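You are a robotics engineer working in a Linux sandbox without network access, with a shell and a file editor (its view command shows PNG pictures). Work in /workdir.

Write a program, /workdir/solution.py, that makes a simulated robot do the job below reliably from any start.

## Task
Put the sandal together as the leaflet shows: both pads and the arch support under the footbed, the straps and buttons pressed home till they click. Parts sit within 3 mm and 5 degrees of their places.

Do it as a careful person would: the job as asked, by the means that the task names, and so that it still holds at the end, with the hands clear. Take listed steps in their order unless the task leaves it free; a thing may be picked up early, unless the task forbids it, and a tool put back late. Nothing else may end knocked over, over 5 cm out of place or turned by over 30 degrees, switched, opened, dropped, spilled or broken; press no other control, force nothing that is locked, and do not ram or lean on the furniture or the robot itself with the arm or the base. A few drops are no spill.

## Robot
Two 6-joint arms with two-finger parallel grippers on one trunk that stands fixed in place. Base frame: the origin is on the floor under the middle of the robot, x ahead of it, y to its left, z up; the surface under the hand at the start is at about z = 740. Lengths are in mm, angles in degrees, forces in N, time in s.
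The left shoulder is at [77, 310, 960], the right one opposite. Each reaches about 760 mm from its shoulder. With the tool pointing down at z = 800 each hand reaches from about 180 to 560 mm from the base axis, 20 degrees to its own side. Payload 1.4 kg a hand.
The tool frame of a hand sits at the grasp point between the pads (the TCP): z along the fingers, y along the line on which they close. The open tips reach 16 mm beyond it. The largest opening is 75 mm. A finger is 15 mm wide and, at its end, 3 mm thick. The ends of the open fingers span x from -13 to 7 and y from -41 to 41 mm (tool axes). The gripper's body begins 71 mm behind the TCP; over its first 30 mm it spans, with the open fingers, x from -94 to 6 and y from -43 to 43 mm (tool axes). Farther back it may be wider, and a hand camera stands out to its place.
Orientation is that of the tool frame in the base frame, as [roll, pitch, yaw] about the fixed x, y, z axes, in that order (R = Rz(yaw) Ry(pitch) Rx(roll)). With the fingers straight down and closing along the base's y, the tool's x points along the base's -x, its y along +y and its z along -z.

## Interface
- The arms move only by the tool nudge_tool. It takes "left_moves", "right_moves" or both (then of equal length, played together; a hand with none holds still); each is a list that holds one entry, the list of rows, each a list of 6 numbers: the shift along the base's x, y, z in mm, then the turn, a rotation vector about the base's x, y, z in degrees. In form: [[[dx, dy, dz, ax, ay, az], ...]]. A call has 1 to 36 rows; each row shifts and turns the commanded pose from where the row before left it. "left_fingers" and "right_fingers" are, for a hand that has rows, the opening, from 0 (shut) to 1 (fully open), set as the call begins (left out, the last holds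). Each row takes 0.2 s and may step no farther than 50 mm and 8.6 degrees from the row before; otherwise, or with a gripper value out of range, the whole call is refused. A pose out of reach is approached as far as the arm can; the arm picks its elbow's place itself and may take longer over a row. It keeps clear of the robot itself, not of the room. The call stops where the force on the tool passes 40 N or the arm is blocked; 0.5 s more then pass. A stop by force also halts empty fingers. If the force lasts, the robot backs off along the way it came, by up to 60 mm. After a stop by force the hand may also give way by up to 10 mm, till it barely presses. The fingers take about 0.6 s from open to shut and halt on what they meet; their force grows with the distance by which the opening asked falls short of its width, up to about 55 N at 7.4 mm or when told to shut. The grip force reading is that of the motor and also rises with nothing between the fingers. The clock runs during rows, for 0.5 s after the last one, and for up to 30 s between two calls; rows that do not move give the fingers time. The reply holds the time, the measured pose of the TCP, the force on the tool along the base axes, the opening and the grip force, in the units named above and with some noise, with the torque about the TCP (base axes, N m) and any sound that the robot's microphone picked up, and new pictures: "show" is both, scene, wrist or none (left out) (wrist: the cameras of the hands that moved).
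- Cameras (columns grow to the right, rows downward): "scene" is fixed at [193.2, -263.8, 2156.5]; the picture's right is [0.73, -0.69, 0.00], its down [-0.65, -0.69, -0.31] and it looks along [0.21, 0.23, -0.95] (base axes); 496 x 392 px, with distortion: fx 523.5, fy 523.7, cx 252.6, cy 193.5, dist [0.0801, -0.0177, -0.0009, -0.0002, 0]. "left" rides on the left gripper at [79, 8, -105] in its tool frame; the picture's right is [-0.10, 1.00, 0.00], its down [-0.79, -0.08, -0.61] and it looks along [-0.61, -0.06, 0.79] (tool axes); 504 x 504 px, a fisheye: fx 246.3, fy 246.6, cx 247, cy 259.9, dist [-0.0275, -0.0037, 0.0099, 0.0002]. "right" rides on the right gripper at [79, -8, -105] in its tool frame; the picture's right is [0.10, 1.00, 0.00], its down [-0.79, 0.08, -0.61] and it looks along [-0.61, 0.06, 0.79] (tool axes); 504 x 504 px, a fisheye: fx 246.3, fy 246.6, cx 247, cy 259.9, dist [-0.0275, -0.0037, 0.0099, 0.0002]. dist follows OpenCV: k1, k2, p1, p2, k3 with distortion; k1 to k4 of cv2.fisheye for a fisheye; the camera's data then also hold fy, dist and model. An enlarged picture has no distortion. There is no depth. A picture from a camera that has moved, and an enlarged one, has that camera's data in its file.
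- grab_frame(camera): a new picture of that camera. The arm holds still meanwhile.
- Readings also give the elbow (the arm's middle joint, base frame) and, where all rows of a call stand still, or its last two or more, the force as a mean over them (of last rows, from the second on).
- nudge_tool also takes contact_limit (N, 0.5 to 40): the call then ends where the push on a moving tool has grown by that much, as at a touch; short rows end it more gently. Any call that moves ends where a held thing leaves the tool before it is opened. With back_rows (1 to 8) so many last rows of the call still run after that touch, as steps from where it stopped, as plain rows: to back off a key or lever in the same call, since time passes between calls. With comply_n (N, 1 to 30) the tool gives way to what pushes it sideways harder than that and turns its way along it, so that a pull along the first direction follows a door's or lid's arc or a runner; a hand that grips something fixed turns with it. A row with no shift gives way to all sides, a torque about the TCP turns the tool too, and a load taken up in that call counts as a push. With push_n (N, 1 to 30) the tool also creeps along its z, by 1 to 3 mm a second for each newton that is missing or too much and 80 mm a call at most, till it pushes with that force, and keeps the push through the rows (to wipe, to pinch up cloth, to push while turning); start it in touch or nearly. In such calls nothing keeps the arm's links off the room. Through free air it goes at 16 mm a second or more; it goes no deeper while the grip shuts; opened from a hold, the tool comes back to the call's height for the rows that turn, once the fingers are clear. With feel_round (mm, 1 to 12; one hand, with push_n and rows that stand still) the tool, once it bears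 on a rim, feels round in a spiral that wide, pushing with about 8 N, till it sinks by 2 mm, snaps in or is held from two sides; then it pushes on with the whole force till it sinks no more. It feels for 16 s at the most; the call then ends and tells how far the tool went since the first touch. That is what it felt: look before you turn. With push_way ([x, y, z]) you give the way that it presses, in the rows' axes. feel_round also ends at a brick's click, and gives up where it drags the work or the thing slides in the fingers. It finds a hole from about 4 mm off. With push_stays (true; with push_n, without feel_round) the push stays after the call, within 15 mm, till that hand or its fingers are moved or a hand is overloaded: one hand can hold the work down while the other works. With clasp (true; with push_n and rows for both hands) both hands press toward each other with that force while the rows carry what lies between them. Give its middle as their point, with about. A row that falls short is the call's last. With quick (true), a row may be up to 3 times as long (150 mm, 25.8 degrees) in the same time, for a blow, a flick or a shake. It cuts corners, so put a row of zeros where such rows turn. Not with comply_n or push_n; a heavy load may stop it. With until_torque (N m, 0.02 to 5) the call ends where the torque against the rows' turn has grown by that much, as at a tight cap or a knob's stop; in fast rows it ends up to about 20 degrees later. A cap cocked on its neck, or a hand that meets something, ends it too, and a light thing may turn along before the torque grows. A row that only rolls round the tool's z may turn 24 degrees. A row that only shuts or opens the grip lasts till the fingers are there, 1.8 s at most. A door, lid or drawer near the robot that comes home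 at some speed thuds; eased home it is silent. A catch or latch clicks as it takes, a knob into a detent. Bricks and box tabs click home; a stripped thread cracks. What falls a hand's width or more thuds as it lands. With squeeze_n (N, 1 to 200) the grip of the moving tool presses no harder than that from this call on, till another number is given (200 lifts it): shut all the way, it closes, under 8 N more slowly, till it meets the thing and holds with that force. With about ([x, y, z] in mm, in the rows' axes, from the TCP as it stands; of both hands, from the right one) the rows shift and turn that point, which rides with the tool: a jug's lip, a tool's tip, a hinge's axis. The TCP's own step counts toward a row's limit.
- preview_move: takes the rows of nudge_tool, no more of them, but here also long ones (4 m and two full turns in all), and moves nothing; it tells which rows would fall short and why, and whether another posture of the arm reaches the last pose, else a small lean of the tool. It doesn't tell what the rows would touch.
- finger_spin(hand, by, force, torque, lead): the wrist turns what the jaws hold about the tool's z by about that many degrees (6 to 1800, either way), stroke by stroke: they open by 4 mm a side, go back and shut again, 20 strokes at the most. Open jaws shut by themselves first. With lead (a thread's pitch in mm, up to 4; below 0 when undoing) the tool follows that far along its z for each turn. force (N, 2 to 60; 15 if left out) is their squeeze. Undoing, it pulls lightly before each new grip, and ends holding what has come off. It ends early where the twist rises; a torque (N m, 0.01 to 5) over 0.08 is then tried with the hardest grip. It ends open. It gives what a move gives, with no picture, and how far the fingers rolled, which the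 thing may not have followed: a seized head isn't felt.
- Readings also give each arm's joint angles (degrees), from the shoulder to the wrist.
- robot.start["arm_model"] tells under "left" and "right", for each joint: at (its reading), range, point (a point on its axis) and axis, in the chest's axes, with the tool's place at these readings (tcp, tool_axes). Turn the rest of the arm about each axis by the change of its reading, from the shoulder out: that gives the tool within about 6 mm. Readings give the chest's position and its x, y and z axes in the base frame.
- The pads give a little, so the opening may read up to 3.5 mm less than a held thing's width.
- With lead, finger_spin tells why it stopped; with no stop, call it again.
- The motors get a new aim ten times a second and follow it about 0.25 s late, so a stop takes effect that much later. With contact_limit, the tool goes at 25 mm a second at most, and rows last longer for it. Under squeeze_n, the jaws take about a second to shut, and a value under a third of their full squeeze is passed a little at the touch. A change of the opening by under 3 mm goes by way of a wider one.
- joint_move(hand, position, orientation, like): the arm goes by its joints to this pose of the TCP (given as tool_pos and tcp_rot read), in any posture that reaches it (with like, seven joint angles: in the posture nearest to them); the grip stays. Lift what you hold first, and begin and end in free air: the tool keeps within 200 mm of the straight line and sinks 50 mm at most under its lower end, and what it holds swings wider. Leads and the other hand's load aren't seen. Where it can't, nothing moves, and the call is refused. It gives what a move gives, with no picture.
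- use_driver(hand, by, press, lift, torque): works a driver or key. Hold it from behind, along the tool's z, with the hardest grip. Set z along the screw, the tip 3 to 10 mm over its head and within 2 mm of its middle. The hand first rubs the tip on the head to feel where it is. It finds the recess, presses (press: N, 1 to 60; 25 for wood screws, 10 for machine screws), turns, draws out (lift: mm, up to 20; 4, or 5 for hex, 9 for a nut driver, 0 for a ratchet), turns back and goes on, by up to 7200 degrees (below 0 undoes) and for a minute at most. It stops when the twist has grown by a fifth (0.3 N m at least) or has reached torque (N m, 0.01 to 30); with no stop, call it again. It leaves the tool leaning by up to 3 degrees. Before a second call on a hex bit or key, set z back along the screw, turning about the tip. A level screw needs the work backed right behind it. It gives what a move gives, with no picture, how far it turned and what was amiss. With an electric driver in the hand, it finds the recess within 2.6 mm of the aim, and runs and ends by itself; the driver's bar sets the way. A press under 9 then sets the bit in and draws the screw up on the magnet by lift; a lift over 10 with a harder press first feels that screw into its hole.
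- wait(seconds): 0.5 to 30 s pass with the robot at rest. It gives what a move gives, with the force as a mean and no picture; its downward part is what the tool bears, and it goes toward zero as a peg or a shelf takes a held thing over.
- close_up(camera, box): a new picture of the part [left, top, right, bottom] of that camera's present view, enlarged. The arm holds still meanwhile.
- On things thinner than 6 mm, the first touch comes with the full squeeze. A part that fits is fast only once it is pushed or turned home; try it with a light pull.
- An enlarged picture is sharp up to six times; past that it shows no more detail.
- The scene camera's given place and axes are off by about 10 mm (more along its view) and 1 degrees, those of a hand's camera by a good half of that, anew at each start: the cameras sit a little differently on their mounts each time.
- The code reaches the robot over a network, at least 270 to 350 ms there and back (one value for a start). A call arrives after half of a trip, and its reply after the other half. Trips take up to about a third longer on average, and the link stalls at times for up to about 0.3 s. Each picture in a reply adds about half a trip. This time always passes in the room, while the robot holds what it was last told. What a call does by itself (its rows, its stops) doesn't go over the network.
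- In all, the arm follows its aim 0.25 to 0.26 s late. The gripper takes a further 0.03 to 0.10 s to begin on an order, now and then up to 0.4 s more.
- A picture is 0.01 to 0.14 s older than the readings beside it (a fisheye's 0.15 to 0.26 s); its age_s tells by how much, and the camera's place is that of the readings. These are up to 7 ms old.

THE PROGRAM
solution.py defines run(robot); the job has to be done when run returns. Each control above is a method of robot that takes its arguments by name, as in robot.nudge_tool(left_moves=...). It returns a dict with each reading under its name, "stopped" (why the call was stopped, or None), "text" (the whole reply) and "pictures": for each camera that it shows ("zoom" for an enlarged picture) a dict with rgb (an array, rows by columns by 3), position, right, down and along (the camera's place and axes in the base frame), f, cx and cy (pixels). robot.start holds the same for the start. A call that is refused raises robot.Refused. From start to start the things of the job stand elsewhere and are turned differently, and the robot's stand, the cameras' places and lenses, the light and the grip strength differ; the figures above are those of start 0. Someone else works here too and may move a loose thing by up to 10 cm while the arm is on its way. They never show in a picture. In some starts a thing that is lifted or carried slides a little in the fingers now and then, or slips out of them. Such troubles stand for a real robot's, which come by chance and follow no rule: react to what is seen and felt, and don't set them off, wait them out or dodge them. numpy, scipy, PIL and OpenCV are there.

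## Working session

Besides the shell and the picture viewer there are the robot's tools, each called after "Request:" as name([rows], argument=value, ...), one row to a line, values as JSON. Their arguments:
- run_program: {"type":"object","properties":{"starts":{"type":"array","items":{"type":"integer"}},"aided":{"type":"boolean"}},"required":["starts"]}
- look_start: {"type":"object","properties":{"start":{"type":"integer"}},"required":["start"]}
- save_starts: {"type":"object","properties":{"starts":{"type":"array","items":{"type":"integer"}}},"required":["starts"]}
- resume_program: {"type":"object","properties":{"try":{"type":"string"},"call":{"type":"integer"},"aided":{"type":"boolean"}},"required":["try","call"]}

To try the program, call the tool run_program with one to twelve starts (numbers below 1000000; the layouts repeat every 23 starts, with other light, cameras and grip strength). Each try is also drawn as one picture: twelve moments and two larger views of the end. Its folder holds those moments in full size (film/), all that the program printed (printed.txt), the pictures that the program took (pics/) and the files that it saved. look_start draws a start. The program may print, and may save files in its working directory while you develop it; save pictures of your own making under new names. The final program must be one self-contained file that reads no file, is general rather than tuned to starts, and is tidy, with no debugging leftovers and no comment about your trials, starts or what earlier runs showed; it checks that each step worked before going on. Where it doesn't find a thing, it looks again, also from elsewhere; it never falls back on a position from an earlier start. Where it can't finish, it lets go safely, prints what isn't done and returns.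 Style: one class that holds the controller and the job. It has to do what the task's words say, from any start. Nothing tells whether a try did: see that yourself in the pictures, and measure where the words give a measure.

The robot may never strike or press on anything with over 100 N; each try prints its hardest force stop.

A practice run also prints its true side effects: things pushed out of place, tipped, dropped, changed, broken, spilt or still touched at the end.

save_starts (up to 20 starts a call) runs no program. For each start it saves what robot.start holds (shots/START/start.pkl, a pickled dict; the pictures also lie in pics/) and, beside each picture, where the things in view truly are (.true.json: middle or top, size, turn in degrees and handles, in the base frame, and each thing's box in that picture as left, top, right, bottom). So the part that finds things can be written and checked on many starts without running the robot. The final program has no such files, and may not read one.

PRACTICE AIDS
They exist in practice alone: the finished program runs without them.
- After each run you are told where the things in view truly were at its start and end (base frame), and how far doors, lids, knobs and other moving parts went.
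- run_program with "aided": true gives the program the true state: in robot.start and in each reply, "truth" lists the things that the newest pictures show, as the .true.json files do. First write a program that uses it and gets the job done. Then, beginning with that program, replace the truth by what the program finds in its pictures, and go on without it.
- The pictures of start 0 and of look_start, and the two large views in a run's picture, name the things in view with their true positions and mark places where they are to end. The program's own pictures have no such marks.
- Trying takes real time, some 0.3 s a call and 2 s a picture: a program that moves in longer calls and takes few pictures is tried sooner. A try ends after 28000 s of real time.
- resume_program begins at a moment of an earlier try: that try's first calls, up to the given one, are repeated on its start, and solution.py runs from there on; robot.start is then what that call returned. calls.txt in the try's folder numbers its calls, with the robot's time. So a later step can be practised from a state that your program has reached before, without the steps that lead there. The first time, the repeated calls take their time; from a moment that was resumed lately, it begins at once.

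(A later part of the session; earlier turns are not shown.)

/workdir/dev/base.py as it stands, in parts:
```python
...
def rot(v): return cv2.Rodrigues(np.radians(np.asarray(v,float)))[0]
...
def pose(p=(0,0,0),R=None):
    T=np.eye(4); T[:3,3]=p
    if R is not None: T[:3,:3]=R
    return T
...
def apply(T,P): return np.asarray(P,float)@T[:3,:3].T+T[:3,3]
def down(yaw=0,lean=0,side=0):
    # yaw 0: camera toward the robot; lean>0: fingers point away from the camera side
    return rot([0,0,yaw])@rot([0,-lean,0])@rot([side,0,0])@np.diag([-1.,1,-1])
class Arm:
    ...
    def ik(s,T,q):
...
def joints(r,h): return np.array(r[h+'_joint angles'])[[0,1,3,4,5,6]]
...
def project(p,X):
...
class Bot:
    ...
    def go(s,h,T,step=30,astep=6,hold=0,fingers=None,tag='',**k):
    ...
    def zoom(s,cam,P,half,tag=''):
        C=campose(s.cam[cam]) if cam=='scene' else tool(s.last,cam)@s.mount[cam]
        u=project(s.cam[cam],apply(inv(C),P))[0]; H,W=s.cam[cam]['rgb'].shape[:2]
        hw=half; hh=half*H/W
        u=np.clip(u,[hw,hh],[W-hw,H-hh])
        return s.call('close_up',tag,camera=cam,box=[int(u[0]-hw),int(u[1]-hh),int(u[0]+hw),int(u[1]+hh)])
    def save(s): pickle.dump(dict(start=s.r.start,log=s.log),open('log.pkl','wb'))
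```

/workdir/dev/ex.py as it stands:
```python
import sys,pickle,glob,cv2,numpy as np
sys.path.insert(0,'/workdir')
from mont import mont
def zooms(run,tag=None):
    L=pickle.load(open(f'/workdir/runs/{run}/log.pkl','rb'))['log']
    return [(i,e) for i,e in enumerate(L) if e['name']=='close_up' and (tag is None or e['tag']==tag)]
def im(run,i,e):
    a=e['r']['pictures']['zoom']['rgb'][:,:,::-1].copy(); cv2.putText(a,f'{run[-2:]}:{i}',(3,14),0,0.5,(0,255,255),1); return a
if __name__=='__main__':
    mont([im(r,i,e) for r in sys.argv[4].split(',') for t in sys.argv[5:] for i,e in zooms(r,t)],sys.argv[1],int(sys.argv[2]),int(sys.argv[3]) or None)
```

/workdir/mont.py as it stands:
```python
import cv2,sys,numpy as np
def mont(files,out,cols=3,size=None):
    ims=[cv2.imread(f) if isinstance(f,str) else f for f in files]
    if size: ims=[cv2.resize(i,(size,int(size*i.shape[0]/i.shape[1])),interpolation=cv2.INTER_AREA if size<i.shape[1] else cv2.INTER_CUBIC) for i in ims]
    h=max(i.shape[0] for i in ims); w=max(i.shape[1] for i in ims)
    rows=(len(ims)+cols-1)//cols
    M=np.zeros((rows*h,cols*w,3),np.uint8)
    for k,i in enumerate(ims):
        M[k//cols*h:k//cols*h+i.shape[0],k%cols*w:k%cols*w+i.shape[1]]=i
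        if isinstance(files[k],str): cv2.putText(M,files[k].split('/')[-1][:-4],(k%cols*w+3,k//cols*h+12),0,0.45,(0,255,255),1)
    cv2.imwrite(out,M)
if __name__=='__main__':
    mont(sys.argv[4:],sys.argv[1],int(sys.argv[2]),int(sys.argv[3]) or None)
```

View /workdir/pics/a.png

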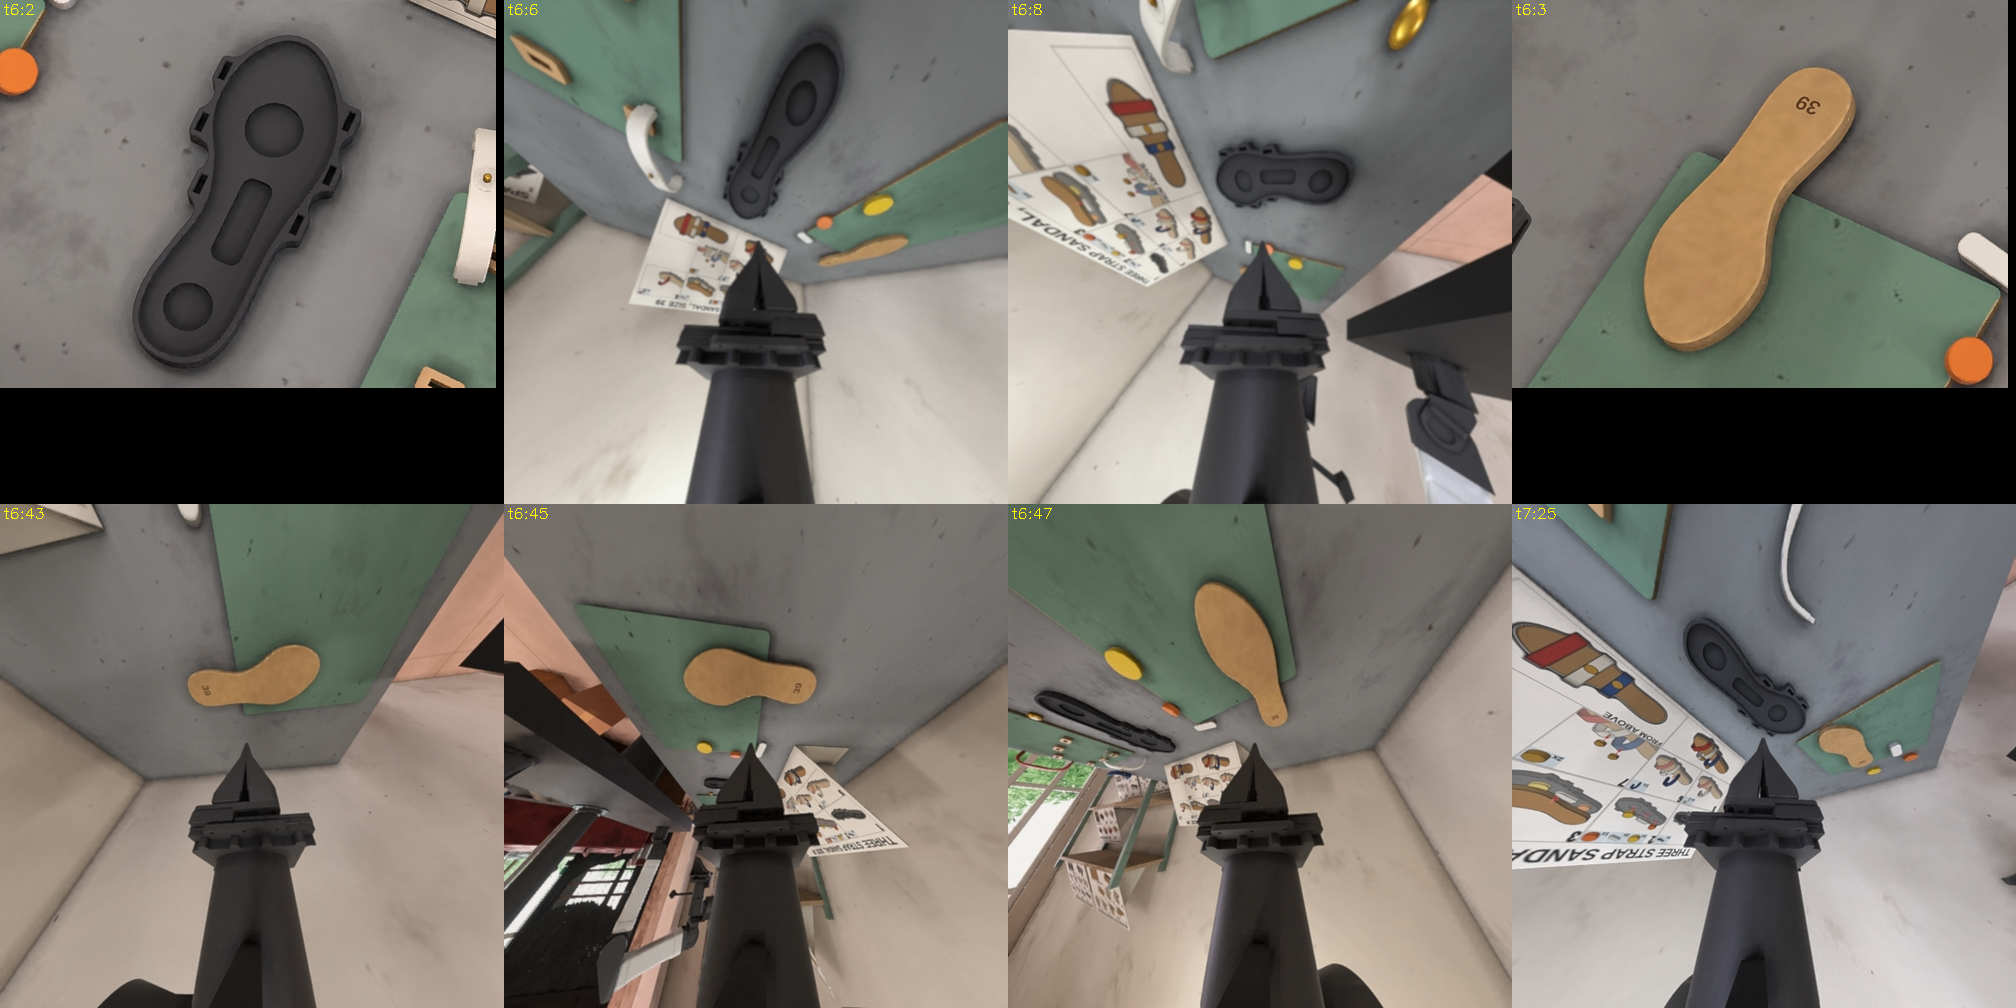

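View /workdir/pics/b.png

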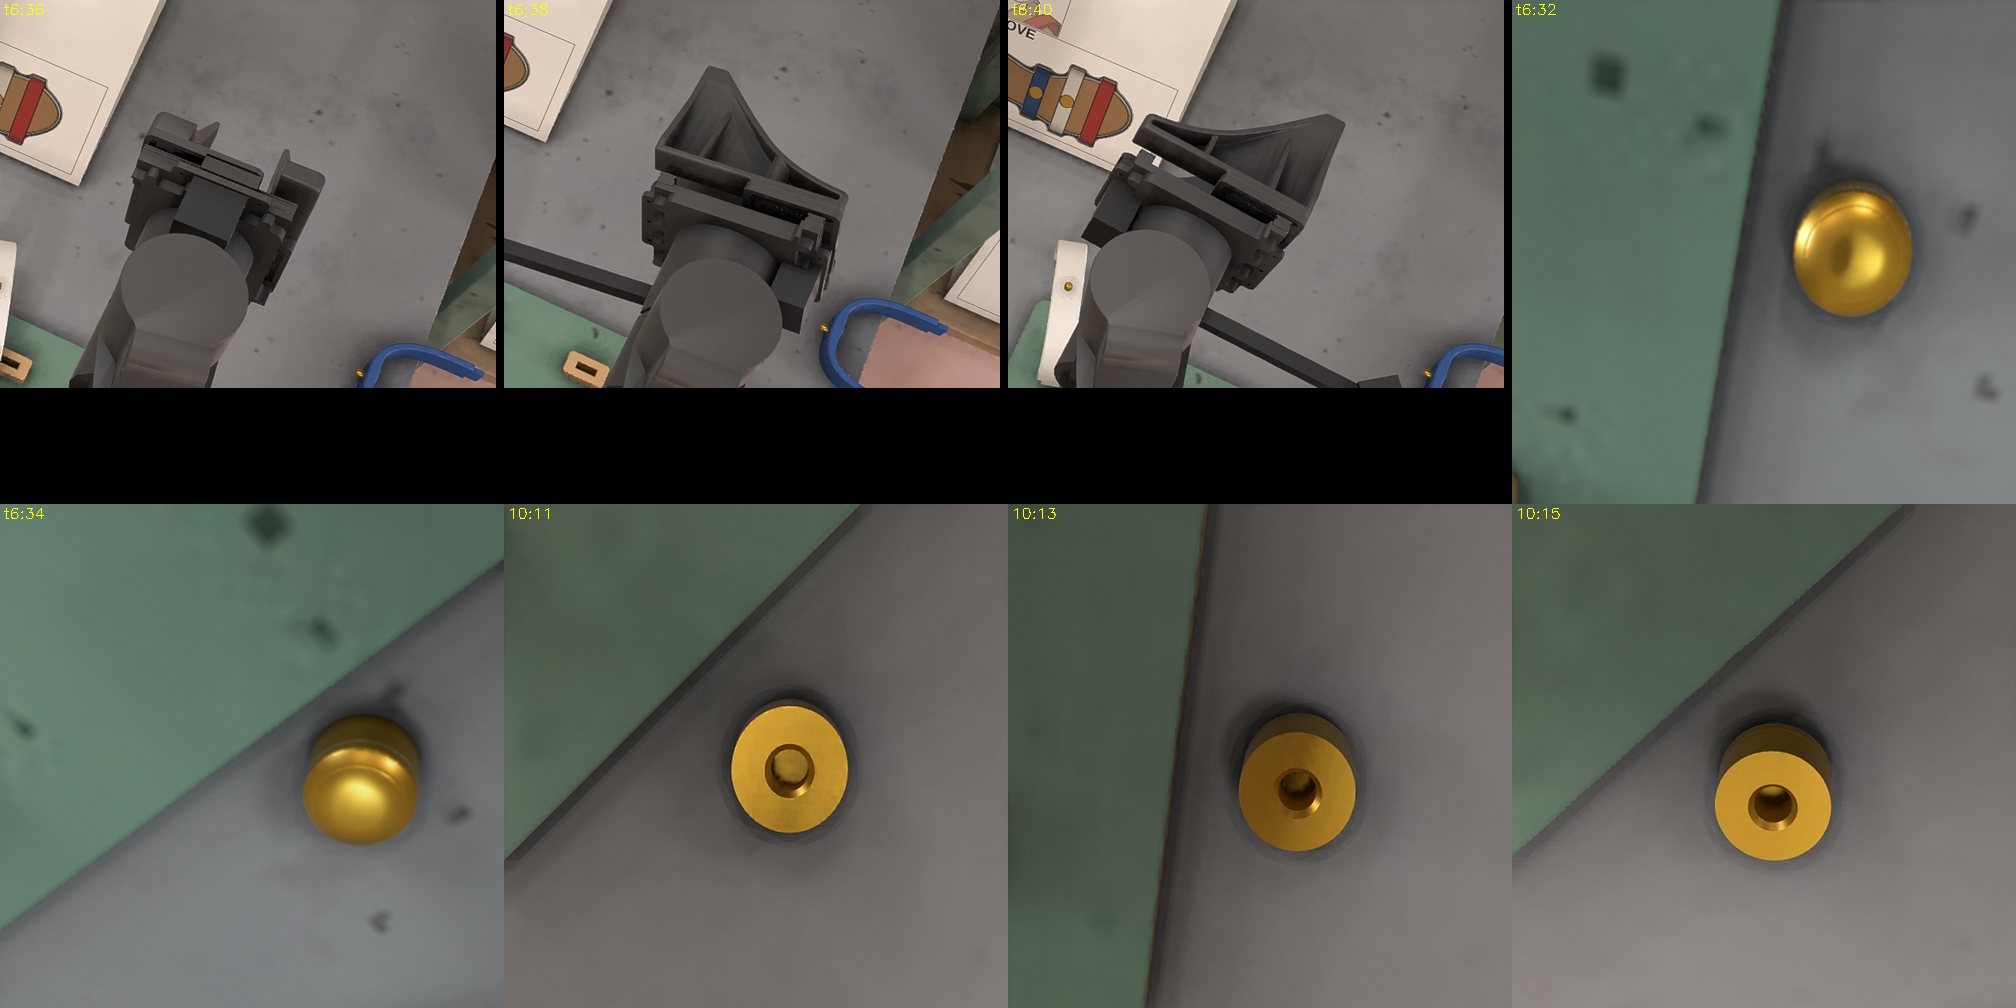

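```bash
cd /workdir; python3 dev/ex.py pics/a.png 4 0 006_start6,006_start7 'instep strap' ; python3 dev/ex.py pics/b.png 4 0 006_start6,006_start10 'toe strap'
```

```text
(no output)
```

View /workdir/pics/a.png

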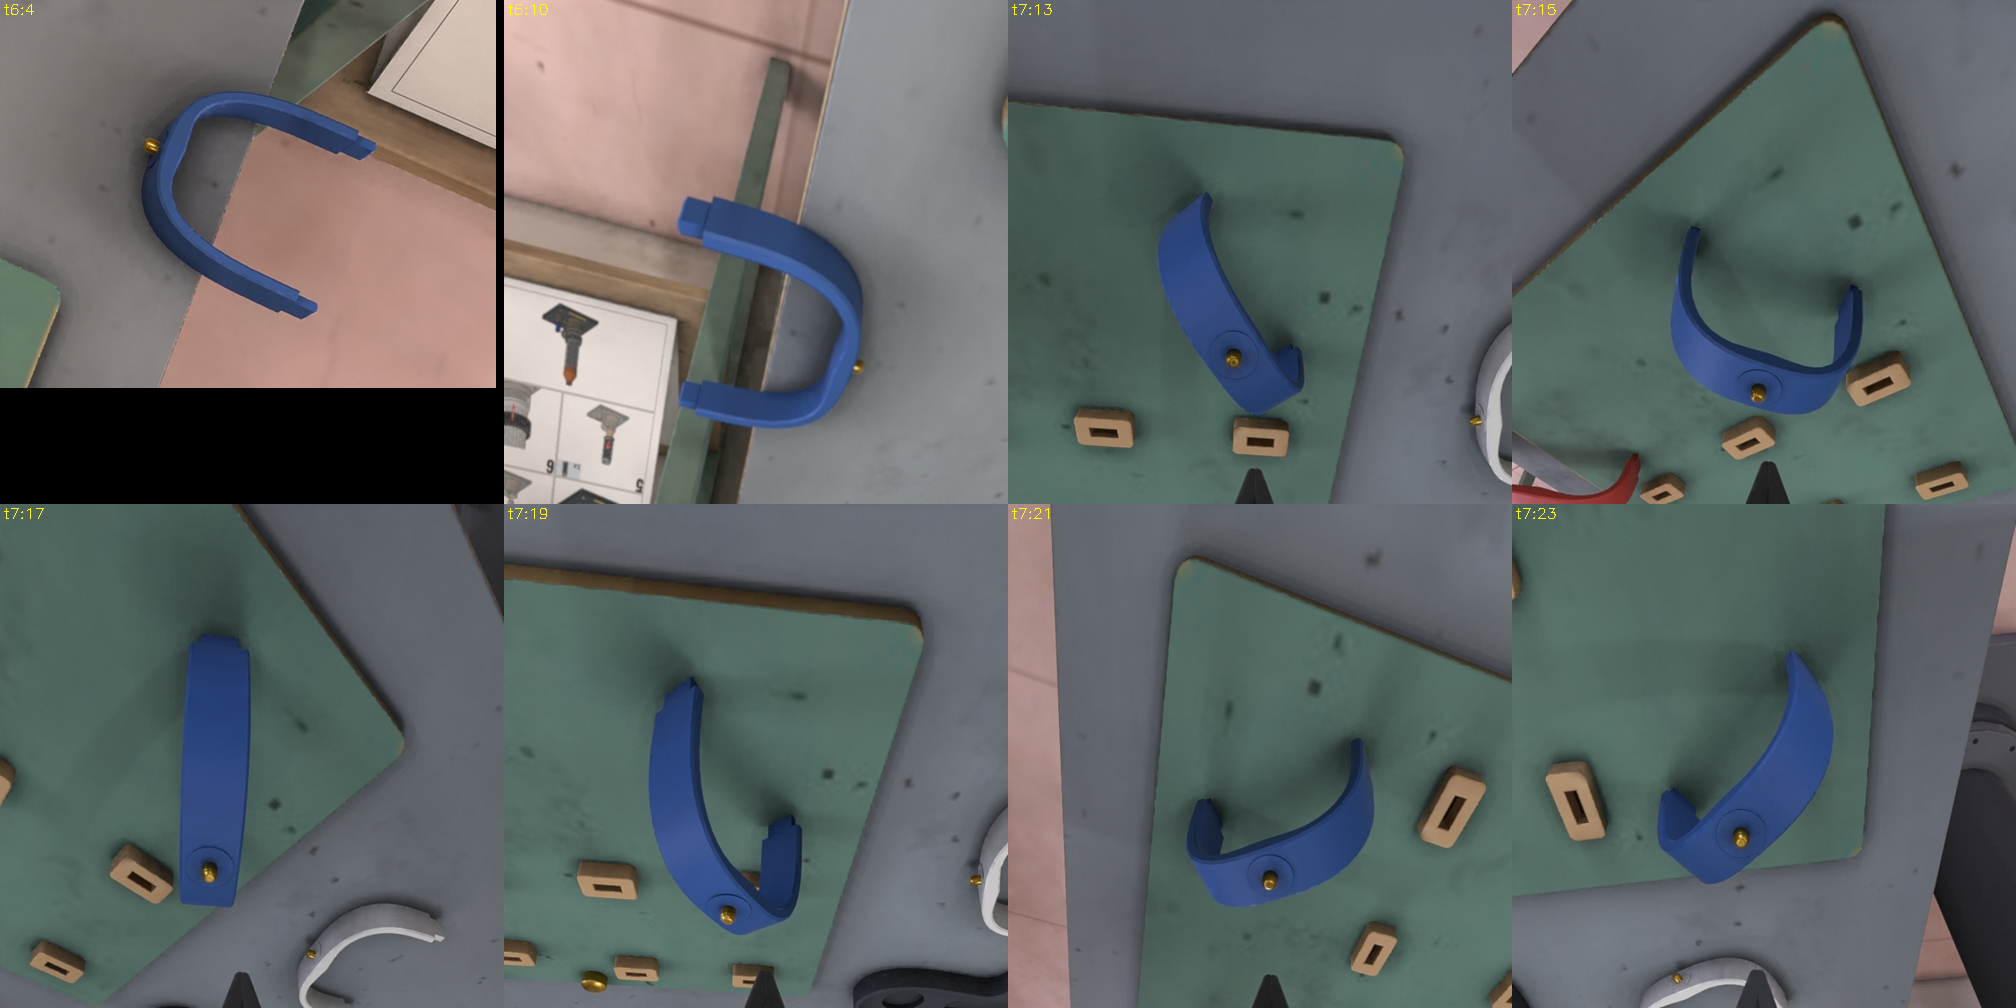

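View /workdir/pics/b.png

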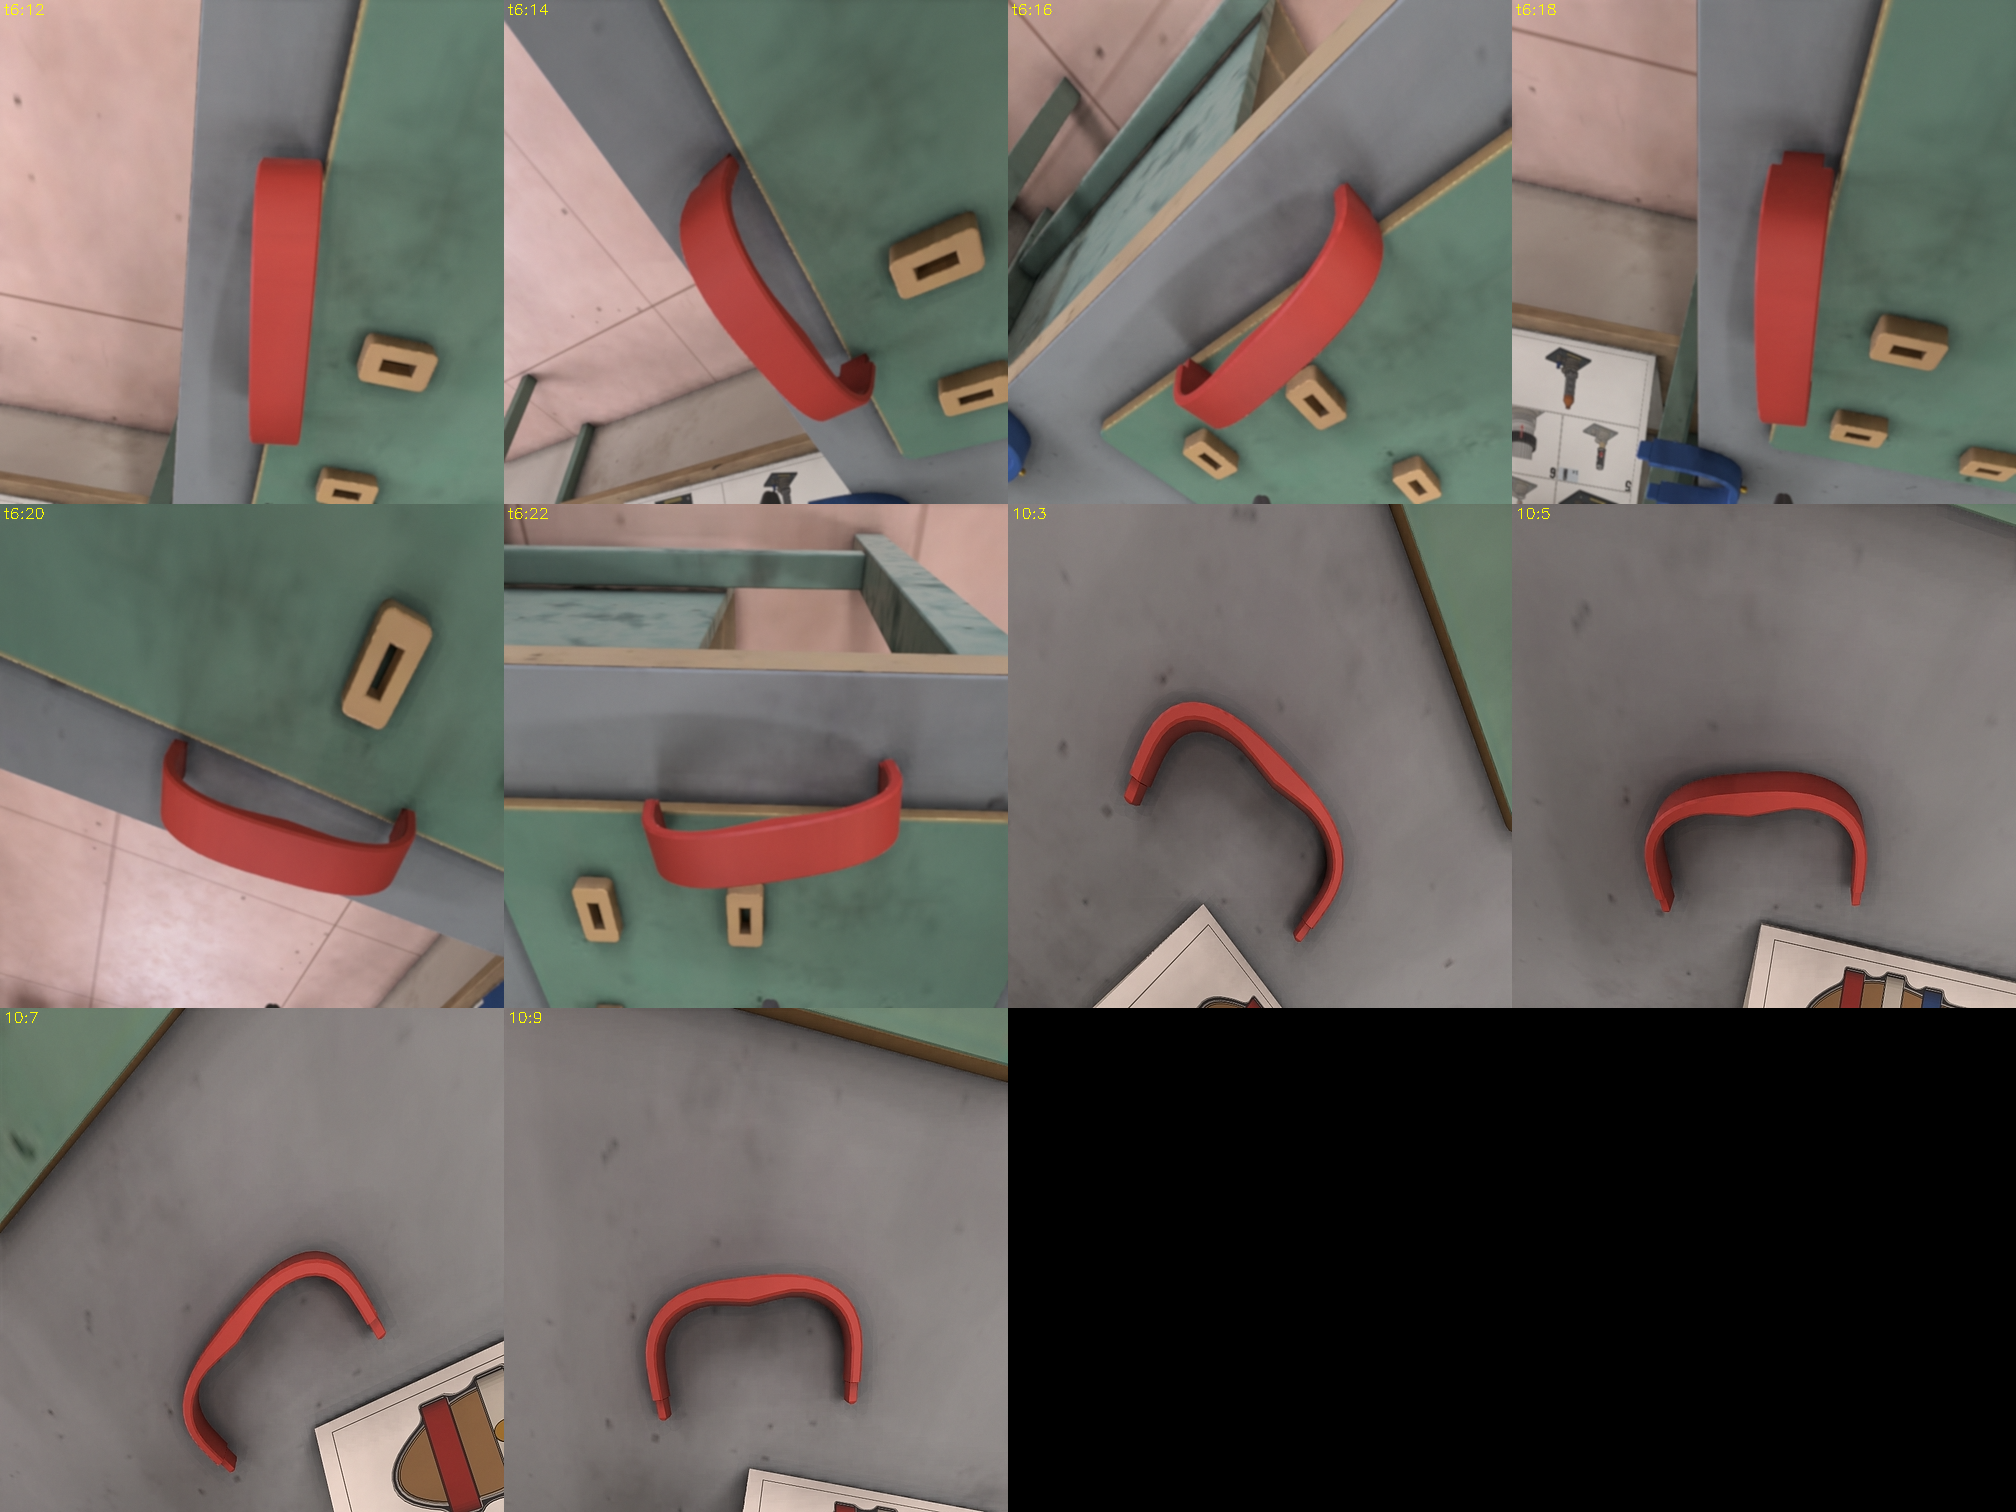

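```bash
cd /workdir; cat >> dev/base.py <<'E'
def unproject(p,U):
    U=np.atleast_2d(np.asarray(U,float)); x=(U[:,0]-p['cx'])/p['f']; y=(U[:,1]-p['cy'])/p.get('fy',p['f']); m=p.get('model')
    if m=='fisheye':
        d=np.hypot(x,y)+1e-9; t=d.copy(); k=p['dist']
        for _ in range(8): t2=t*t; t=d/(1+t2*(k[0]+t2*(k[1]+t2*(k[2]+t2*k[3]))))
        return np.c_[x/d*np.sin(t),y/d*np.sin(t),np.cos(t)]
    X=np.c_[x,y,np.ones(len(x))]
    if m=='radial':
        for _ in range(8): X[:,:2]+=(U-project(p,X))/p['f']
    return X/np.linalg.norm(X,axis=1)[:,None]
E
cat > solution.py <<'E'
import sys; sys.path.insert(0,'/workdir/dev')
from base import *
def run(robot):
    b=Bot(robot); T={}
    for t in robot.start['truth']: T.setdefault(t['name'],[]).append(t)
    def home(h): b.go(h,pose([220,400 if h=='left' else -400,1000],down()),step=45,astep=8)
    def fr(name):
        t=T[name][0]; return pose(t['centre'],rot([0,0,t['yaw']]))
    def view(h,name,yaw,lean,side,dist,off,tiles,zmin=800):
        F=fr(name); P=F[:3,3]; R=down(yaw,lean,side); M=b.mount[h]
        d=R@M[:3,:3]@np.array([0,-np.sin(np.radians(off)),np.cos(np.radians(off))])
        while True:
            G=pose(P-d*dist-R@M[:3,3],R)
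            if G[2,3]>zmin: break
            dist+=5
        q,e=b.arm[h].ik(G,joints(b.last,h))
        if e>1: print('unreachable',name,yaw,lean,side); return
        if b.cmd[h][2,3]<880: b.go(h,pose([0,0,880-b.cmd[h][2,3]])@b.cmd[h],step=45)
        if G[2,3]<880: b.go(h,pose([0,0,880-G[2,3]])@G,step=45,astep=8,fingers=0)
        b.go(h,G,step=45,astep=8,hold=2,fingers=0,tag=name,show='wrist')
        for X,half in tiles: b.zoom(h,apply(F,X),half,tag=name)
    home('left'); home('right')
    o=T['sandal outsole'][0]['centre']
    three=[([x,0,5],62) for x in(-85,0,85)]
    if o[0]==451:
        for n in('sandal outsole','footbed'):
            for x in(-70,70): b.zoom('scene',apply(fr(n),[x,0,0]),42,tag=n)
        for v in((80,10,0),(85,25,0),(60,25,20),(30,25,0)): view('right','sandal outsole',*v,230,22,three)
        for v in((0,25,0),(0,35,0),(-30,30,0),(30,30,0)): view('right','instep strap',*v,180,25,[([0,0,0],85)])
        home('right')
        for v in((-90,5,0),(-90,30,0),(-45,20,0)): view('left','sandal outsole',*v,230,22,three)
        for v in((90,10,0),(-80,5,0),(-80,30,0),(-30,25,0)): view('left','footbed',*v,230,22,three)
        home('left')
    elif o[0]==561:
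        for v in((0,0,0),(-40,25,0),(40,25,0),(80,5,0),(-80,15,0)): view('right','middle strap',*v,170,25,[([0,0,0],90),([-25,45,0],42),([25,0,0],42)])
    else:
        for v in((0,0,0),(-40,5,0),(-80,15,0),(-40,25,0)): view('right','toe strap',*v,170,25,[([0,0,0],90),([-15,45,0],42),([15,-45,0],42)])
    b.save()
E
```

```text
(no output)
```

Request:
run_program(starts=[29,30,33], aided=true)

```text
start 29: the program ran to its end; ended at 109 s after 88 calls; force stops 0; side effects: none; picture: runs/007_start29/film.png
truly, at the start (base frame, mm): sandal outsole middle [451.0, 14.0, 749.0], turned 2.0 degrees; heel pad middle [464.0, 212.0, 754.0], turned -36.0 degrees; ball pad middle [374.0, 242.0, 756.0], turned -12.0 degrees; arch support middle [544.0, 234.0, 747.0], turned -101.0 degrees; footbed middle [503.0, 426.0, 758.0], turned -179.0 degrees; instep strap middle [600.0, -453.0, 751.0], turned 90.0 degrees; middle strap middle [518.0, -143.0, 780.0], turned -74.0 degrees; toe strap middle [387.0, -408.0, 771.0], turned 98.0 degrees; strap button middle [260.0, -248.0, 755.0], turned 180.0 degrees; strap button middle [327.0, -103.0, 746.0], turned -134.0 degrees; strap board middle [388.0, -262.0, 750.0], turned -90.0 degrees; footbed board middle [388.0, 358.0, 744.0], turned -90.0 degrees
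truly, at the end (base frame, mm): sandal outsole middle [451.0, 14.0, 749.0], turned 2.0 degrees; heel pad middle [464.0, 212.0, 754.0], turned -36.0 degrees; ball pad middle [374.0, 242.0, 756.0], turned -12.0 degrees; arch support middle [544.0, 234.0, 747.0], turned -101.0 degrees; footbed middle [503.0, 426.0, 758.0], turned -179.0 degrees; instep strap middle [600.0, -453.0, 751.0], turned 90.0 degrees; middle strap middle [518.0, -143.0, 780.0], turned -74.0 degrees; toe strap middle [387.0, -408.0, 771.0], turned 98.0 degrees; strap button middle [260.0, -248.0, 755.0], turned 180.0 degrees; strap button middle [327.0, -103.0, 746.0], turned -134.0 degrees; footbed board middle [388.0, 358.0, 744.0], turned -90.0 degrees; strap board middle [388.0, -262.0, 750.0], turned -90.0 degrees

start 30: the program ran to its end; ended at 39 s after 31 calls; force stops 0; side effects: none; picture: runs/007_start30/film.png
truly, at the start (base frame, mm): sandal outsole middle [561.0, -154.0, 749.0], turned 94.0 degrees; heel pad middle [332.0, 355.0, 747.0], turned -49.0 degrees; ball pad middle [438.0, 377.0, 747.0], turned -169.0 degrees; arch support middle [371.0, 250.0, 756.0], turned 93.0 degrees; footbed middle [474.0, 144.0, 758.0], turned -82.0 degrees; instep strap middle [357.0, -394.0, 792.0], turned 128.0 degrees; middle strap middle [402.0, -223.0, 751.0], turned -78.0 degrees; toe strap middle [388.0, -593.0, 771.0], turned -38.0 degrees; strap button middle [566.0, -503.0, 755.0], turned 155.0 degrees; strap button middle [575.0, -599.0, 755.0], turned 49.0 degrees; footbed board middle [438.0, 158.0, 744.0], turned -90.0 degrees; strap board middle [438.0, -466.0, 750.0], turned -89.0 degrees; sandal leaflet middle [797.0, -254.0, 873.0], turned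 -104.0 degrees
truly, at the end (base frame, mm): sandal outsole middle [561.0, -154.0, 749.0], turned 94.0 degrees; heel pad middle [332.0, 355.0, 747.0], turned -49.0 degrees; ball pad middle [438.0, 377.0, 747.0], turned -169.0 degrees; arch support middle [371.0, 250.0, 756.0], turned 93.0 degrees; footbed middle [474.0, 144.0, 758.0], turned -82.0 degrees; instep strap middle [357.0, -394.0, 792.0], turned 128.0 degrees; middle strap middle [402.0, -223.0, 751.0], turned -78.0 degrees; toe strap middle [388.0, -593.0, 771.0], turned -38.0 degrees; strap button middle [566.0, -503.0, 755.0], turned 155.0 degrees; strap button middle [575.0, -599.0, 755.0], turned 49.0 degrees; strap board middle [438.0, -466.0, 750.0], turned -89.0 degrees; sandal leaflet middle [797.0, -254.0, 873.0], turned -104.0 degrees; footbed board middle [438.0, 158.0, 744.0], turned -90.0 degrees

start 33: the program ran to its end; ended at 32 s after 25 calls; force stops 0; side effects: none; picture: runs/007_start33/film.png
truly, at the start (base frame, mm): sandal outsole middle [386.0, -260.0, 749.0], turned -42.0 degrees; heel pad middle [433.0, -66.0, 756.0], turned -162.0 degrees; ball pad middle [424.0, 55.0, 756.0], turned 10.0 degrees; arch support middle [563.0, -237.0, 747.0], turned -171.0 degrees; footbed middle [627.0, -49.0, 758.0], turned 95.0 degrees; instep strap middle [114.0, -503.0, 792.0], turned -136.0 degrees; middle strap middle [291.0, -80.0, 776.0], turned 126.0 degrees; toe strap middle [326.0, -550.0, 751.0], turned -29.0 degrees; strap button middle [284.0, -361.0, 746.0], turned 39.0 degrees; strap button middle [187.0, -192.0, 746.0], turned -41.0 degrees; sandal leaflet middle [579.0, -489.0, 873.0], turned -134.0 degrees; strap board middle [116.0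, -427.0, 750.0], turned -132.0 degrees; footbed board middle [542.0, 13.0, 744.0], turned -138.0 degrees
truly, at the end (base frame, mm): sandal outsole middle [386.0, -260.0, 749.0], turned -42.0 degrees; heel pad middle [433.0, -66.0, 756.0], turned -162.0 degrees; ball pad middle [424.0, 55.0, 756.0], turned 10.0 degrees; arch support middle [563.0, -237.0, 747.0], turned -171.0 degrees; footbed middle [627.0, -49.0, 758.0], turned 95.0 degrees; middle strap middle [291.0, -80.0, 776.0], turned 126.0 degrees; toe strap middle [326.0, -550.0, 751.0], turned -29.0 degrees; strap button middle [284.0, -361.0, 746.0], turned 39.0 degrees; strap button middle [187.0, -192.0, 746.0], turned -41.0 degrees; sandal leaflet middle [581.0, -490.0, 873.0], turned -134.0 degrees; strap board middle [116.0, -427.0, 750.0], turned -132.0 degrees
```

```bash
cd /workdir; python3 dev/ex.py pics/a.png 6 336 007_start29 'sandal outsole'; python3 dev/ex.py pics/b.png 6 336 007_start30,007_start33,007_start29 'middle strap' 'toe strap' 'instep strap'
```

```text
(no output)
```

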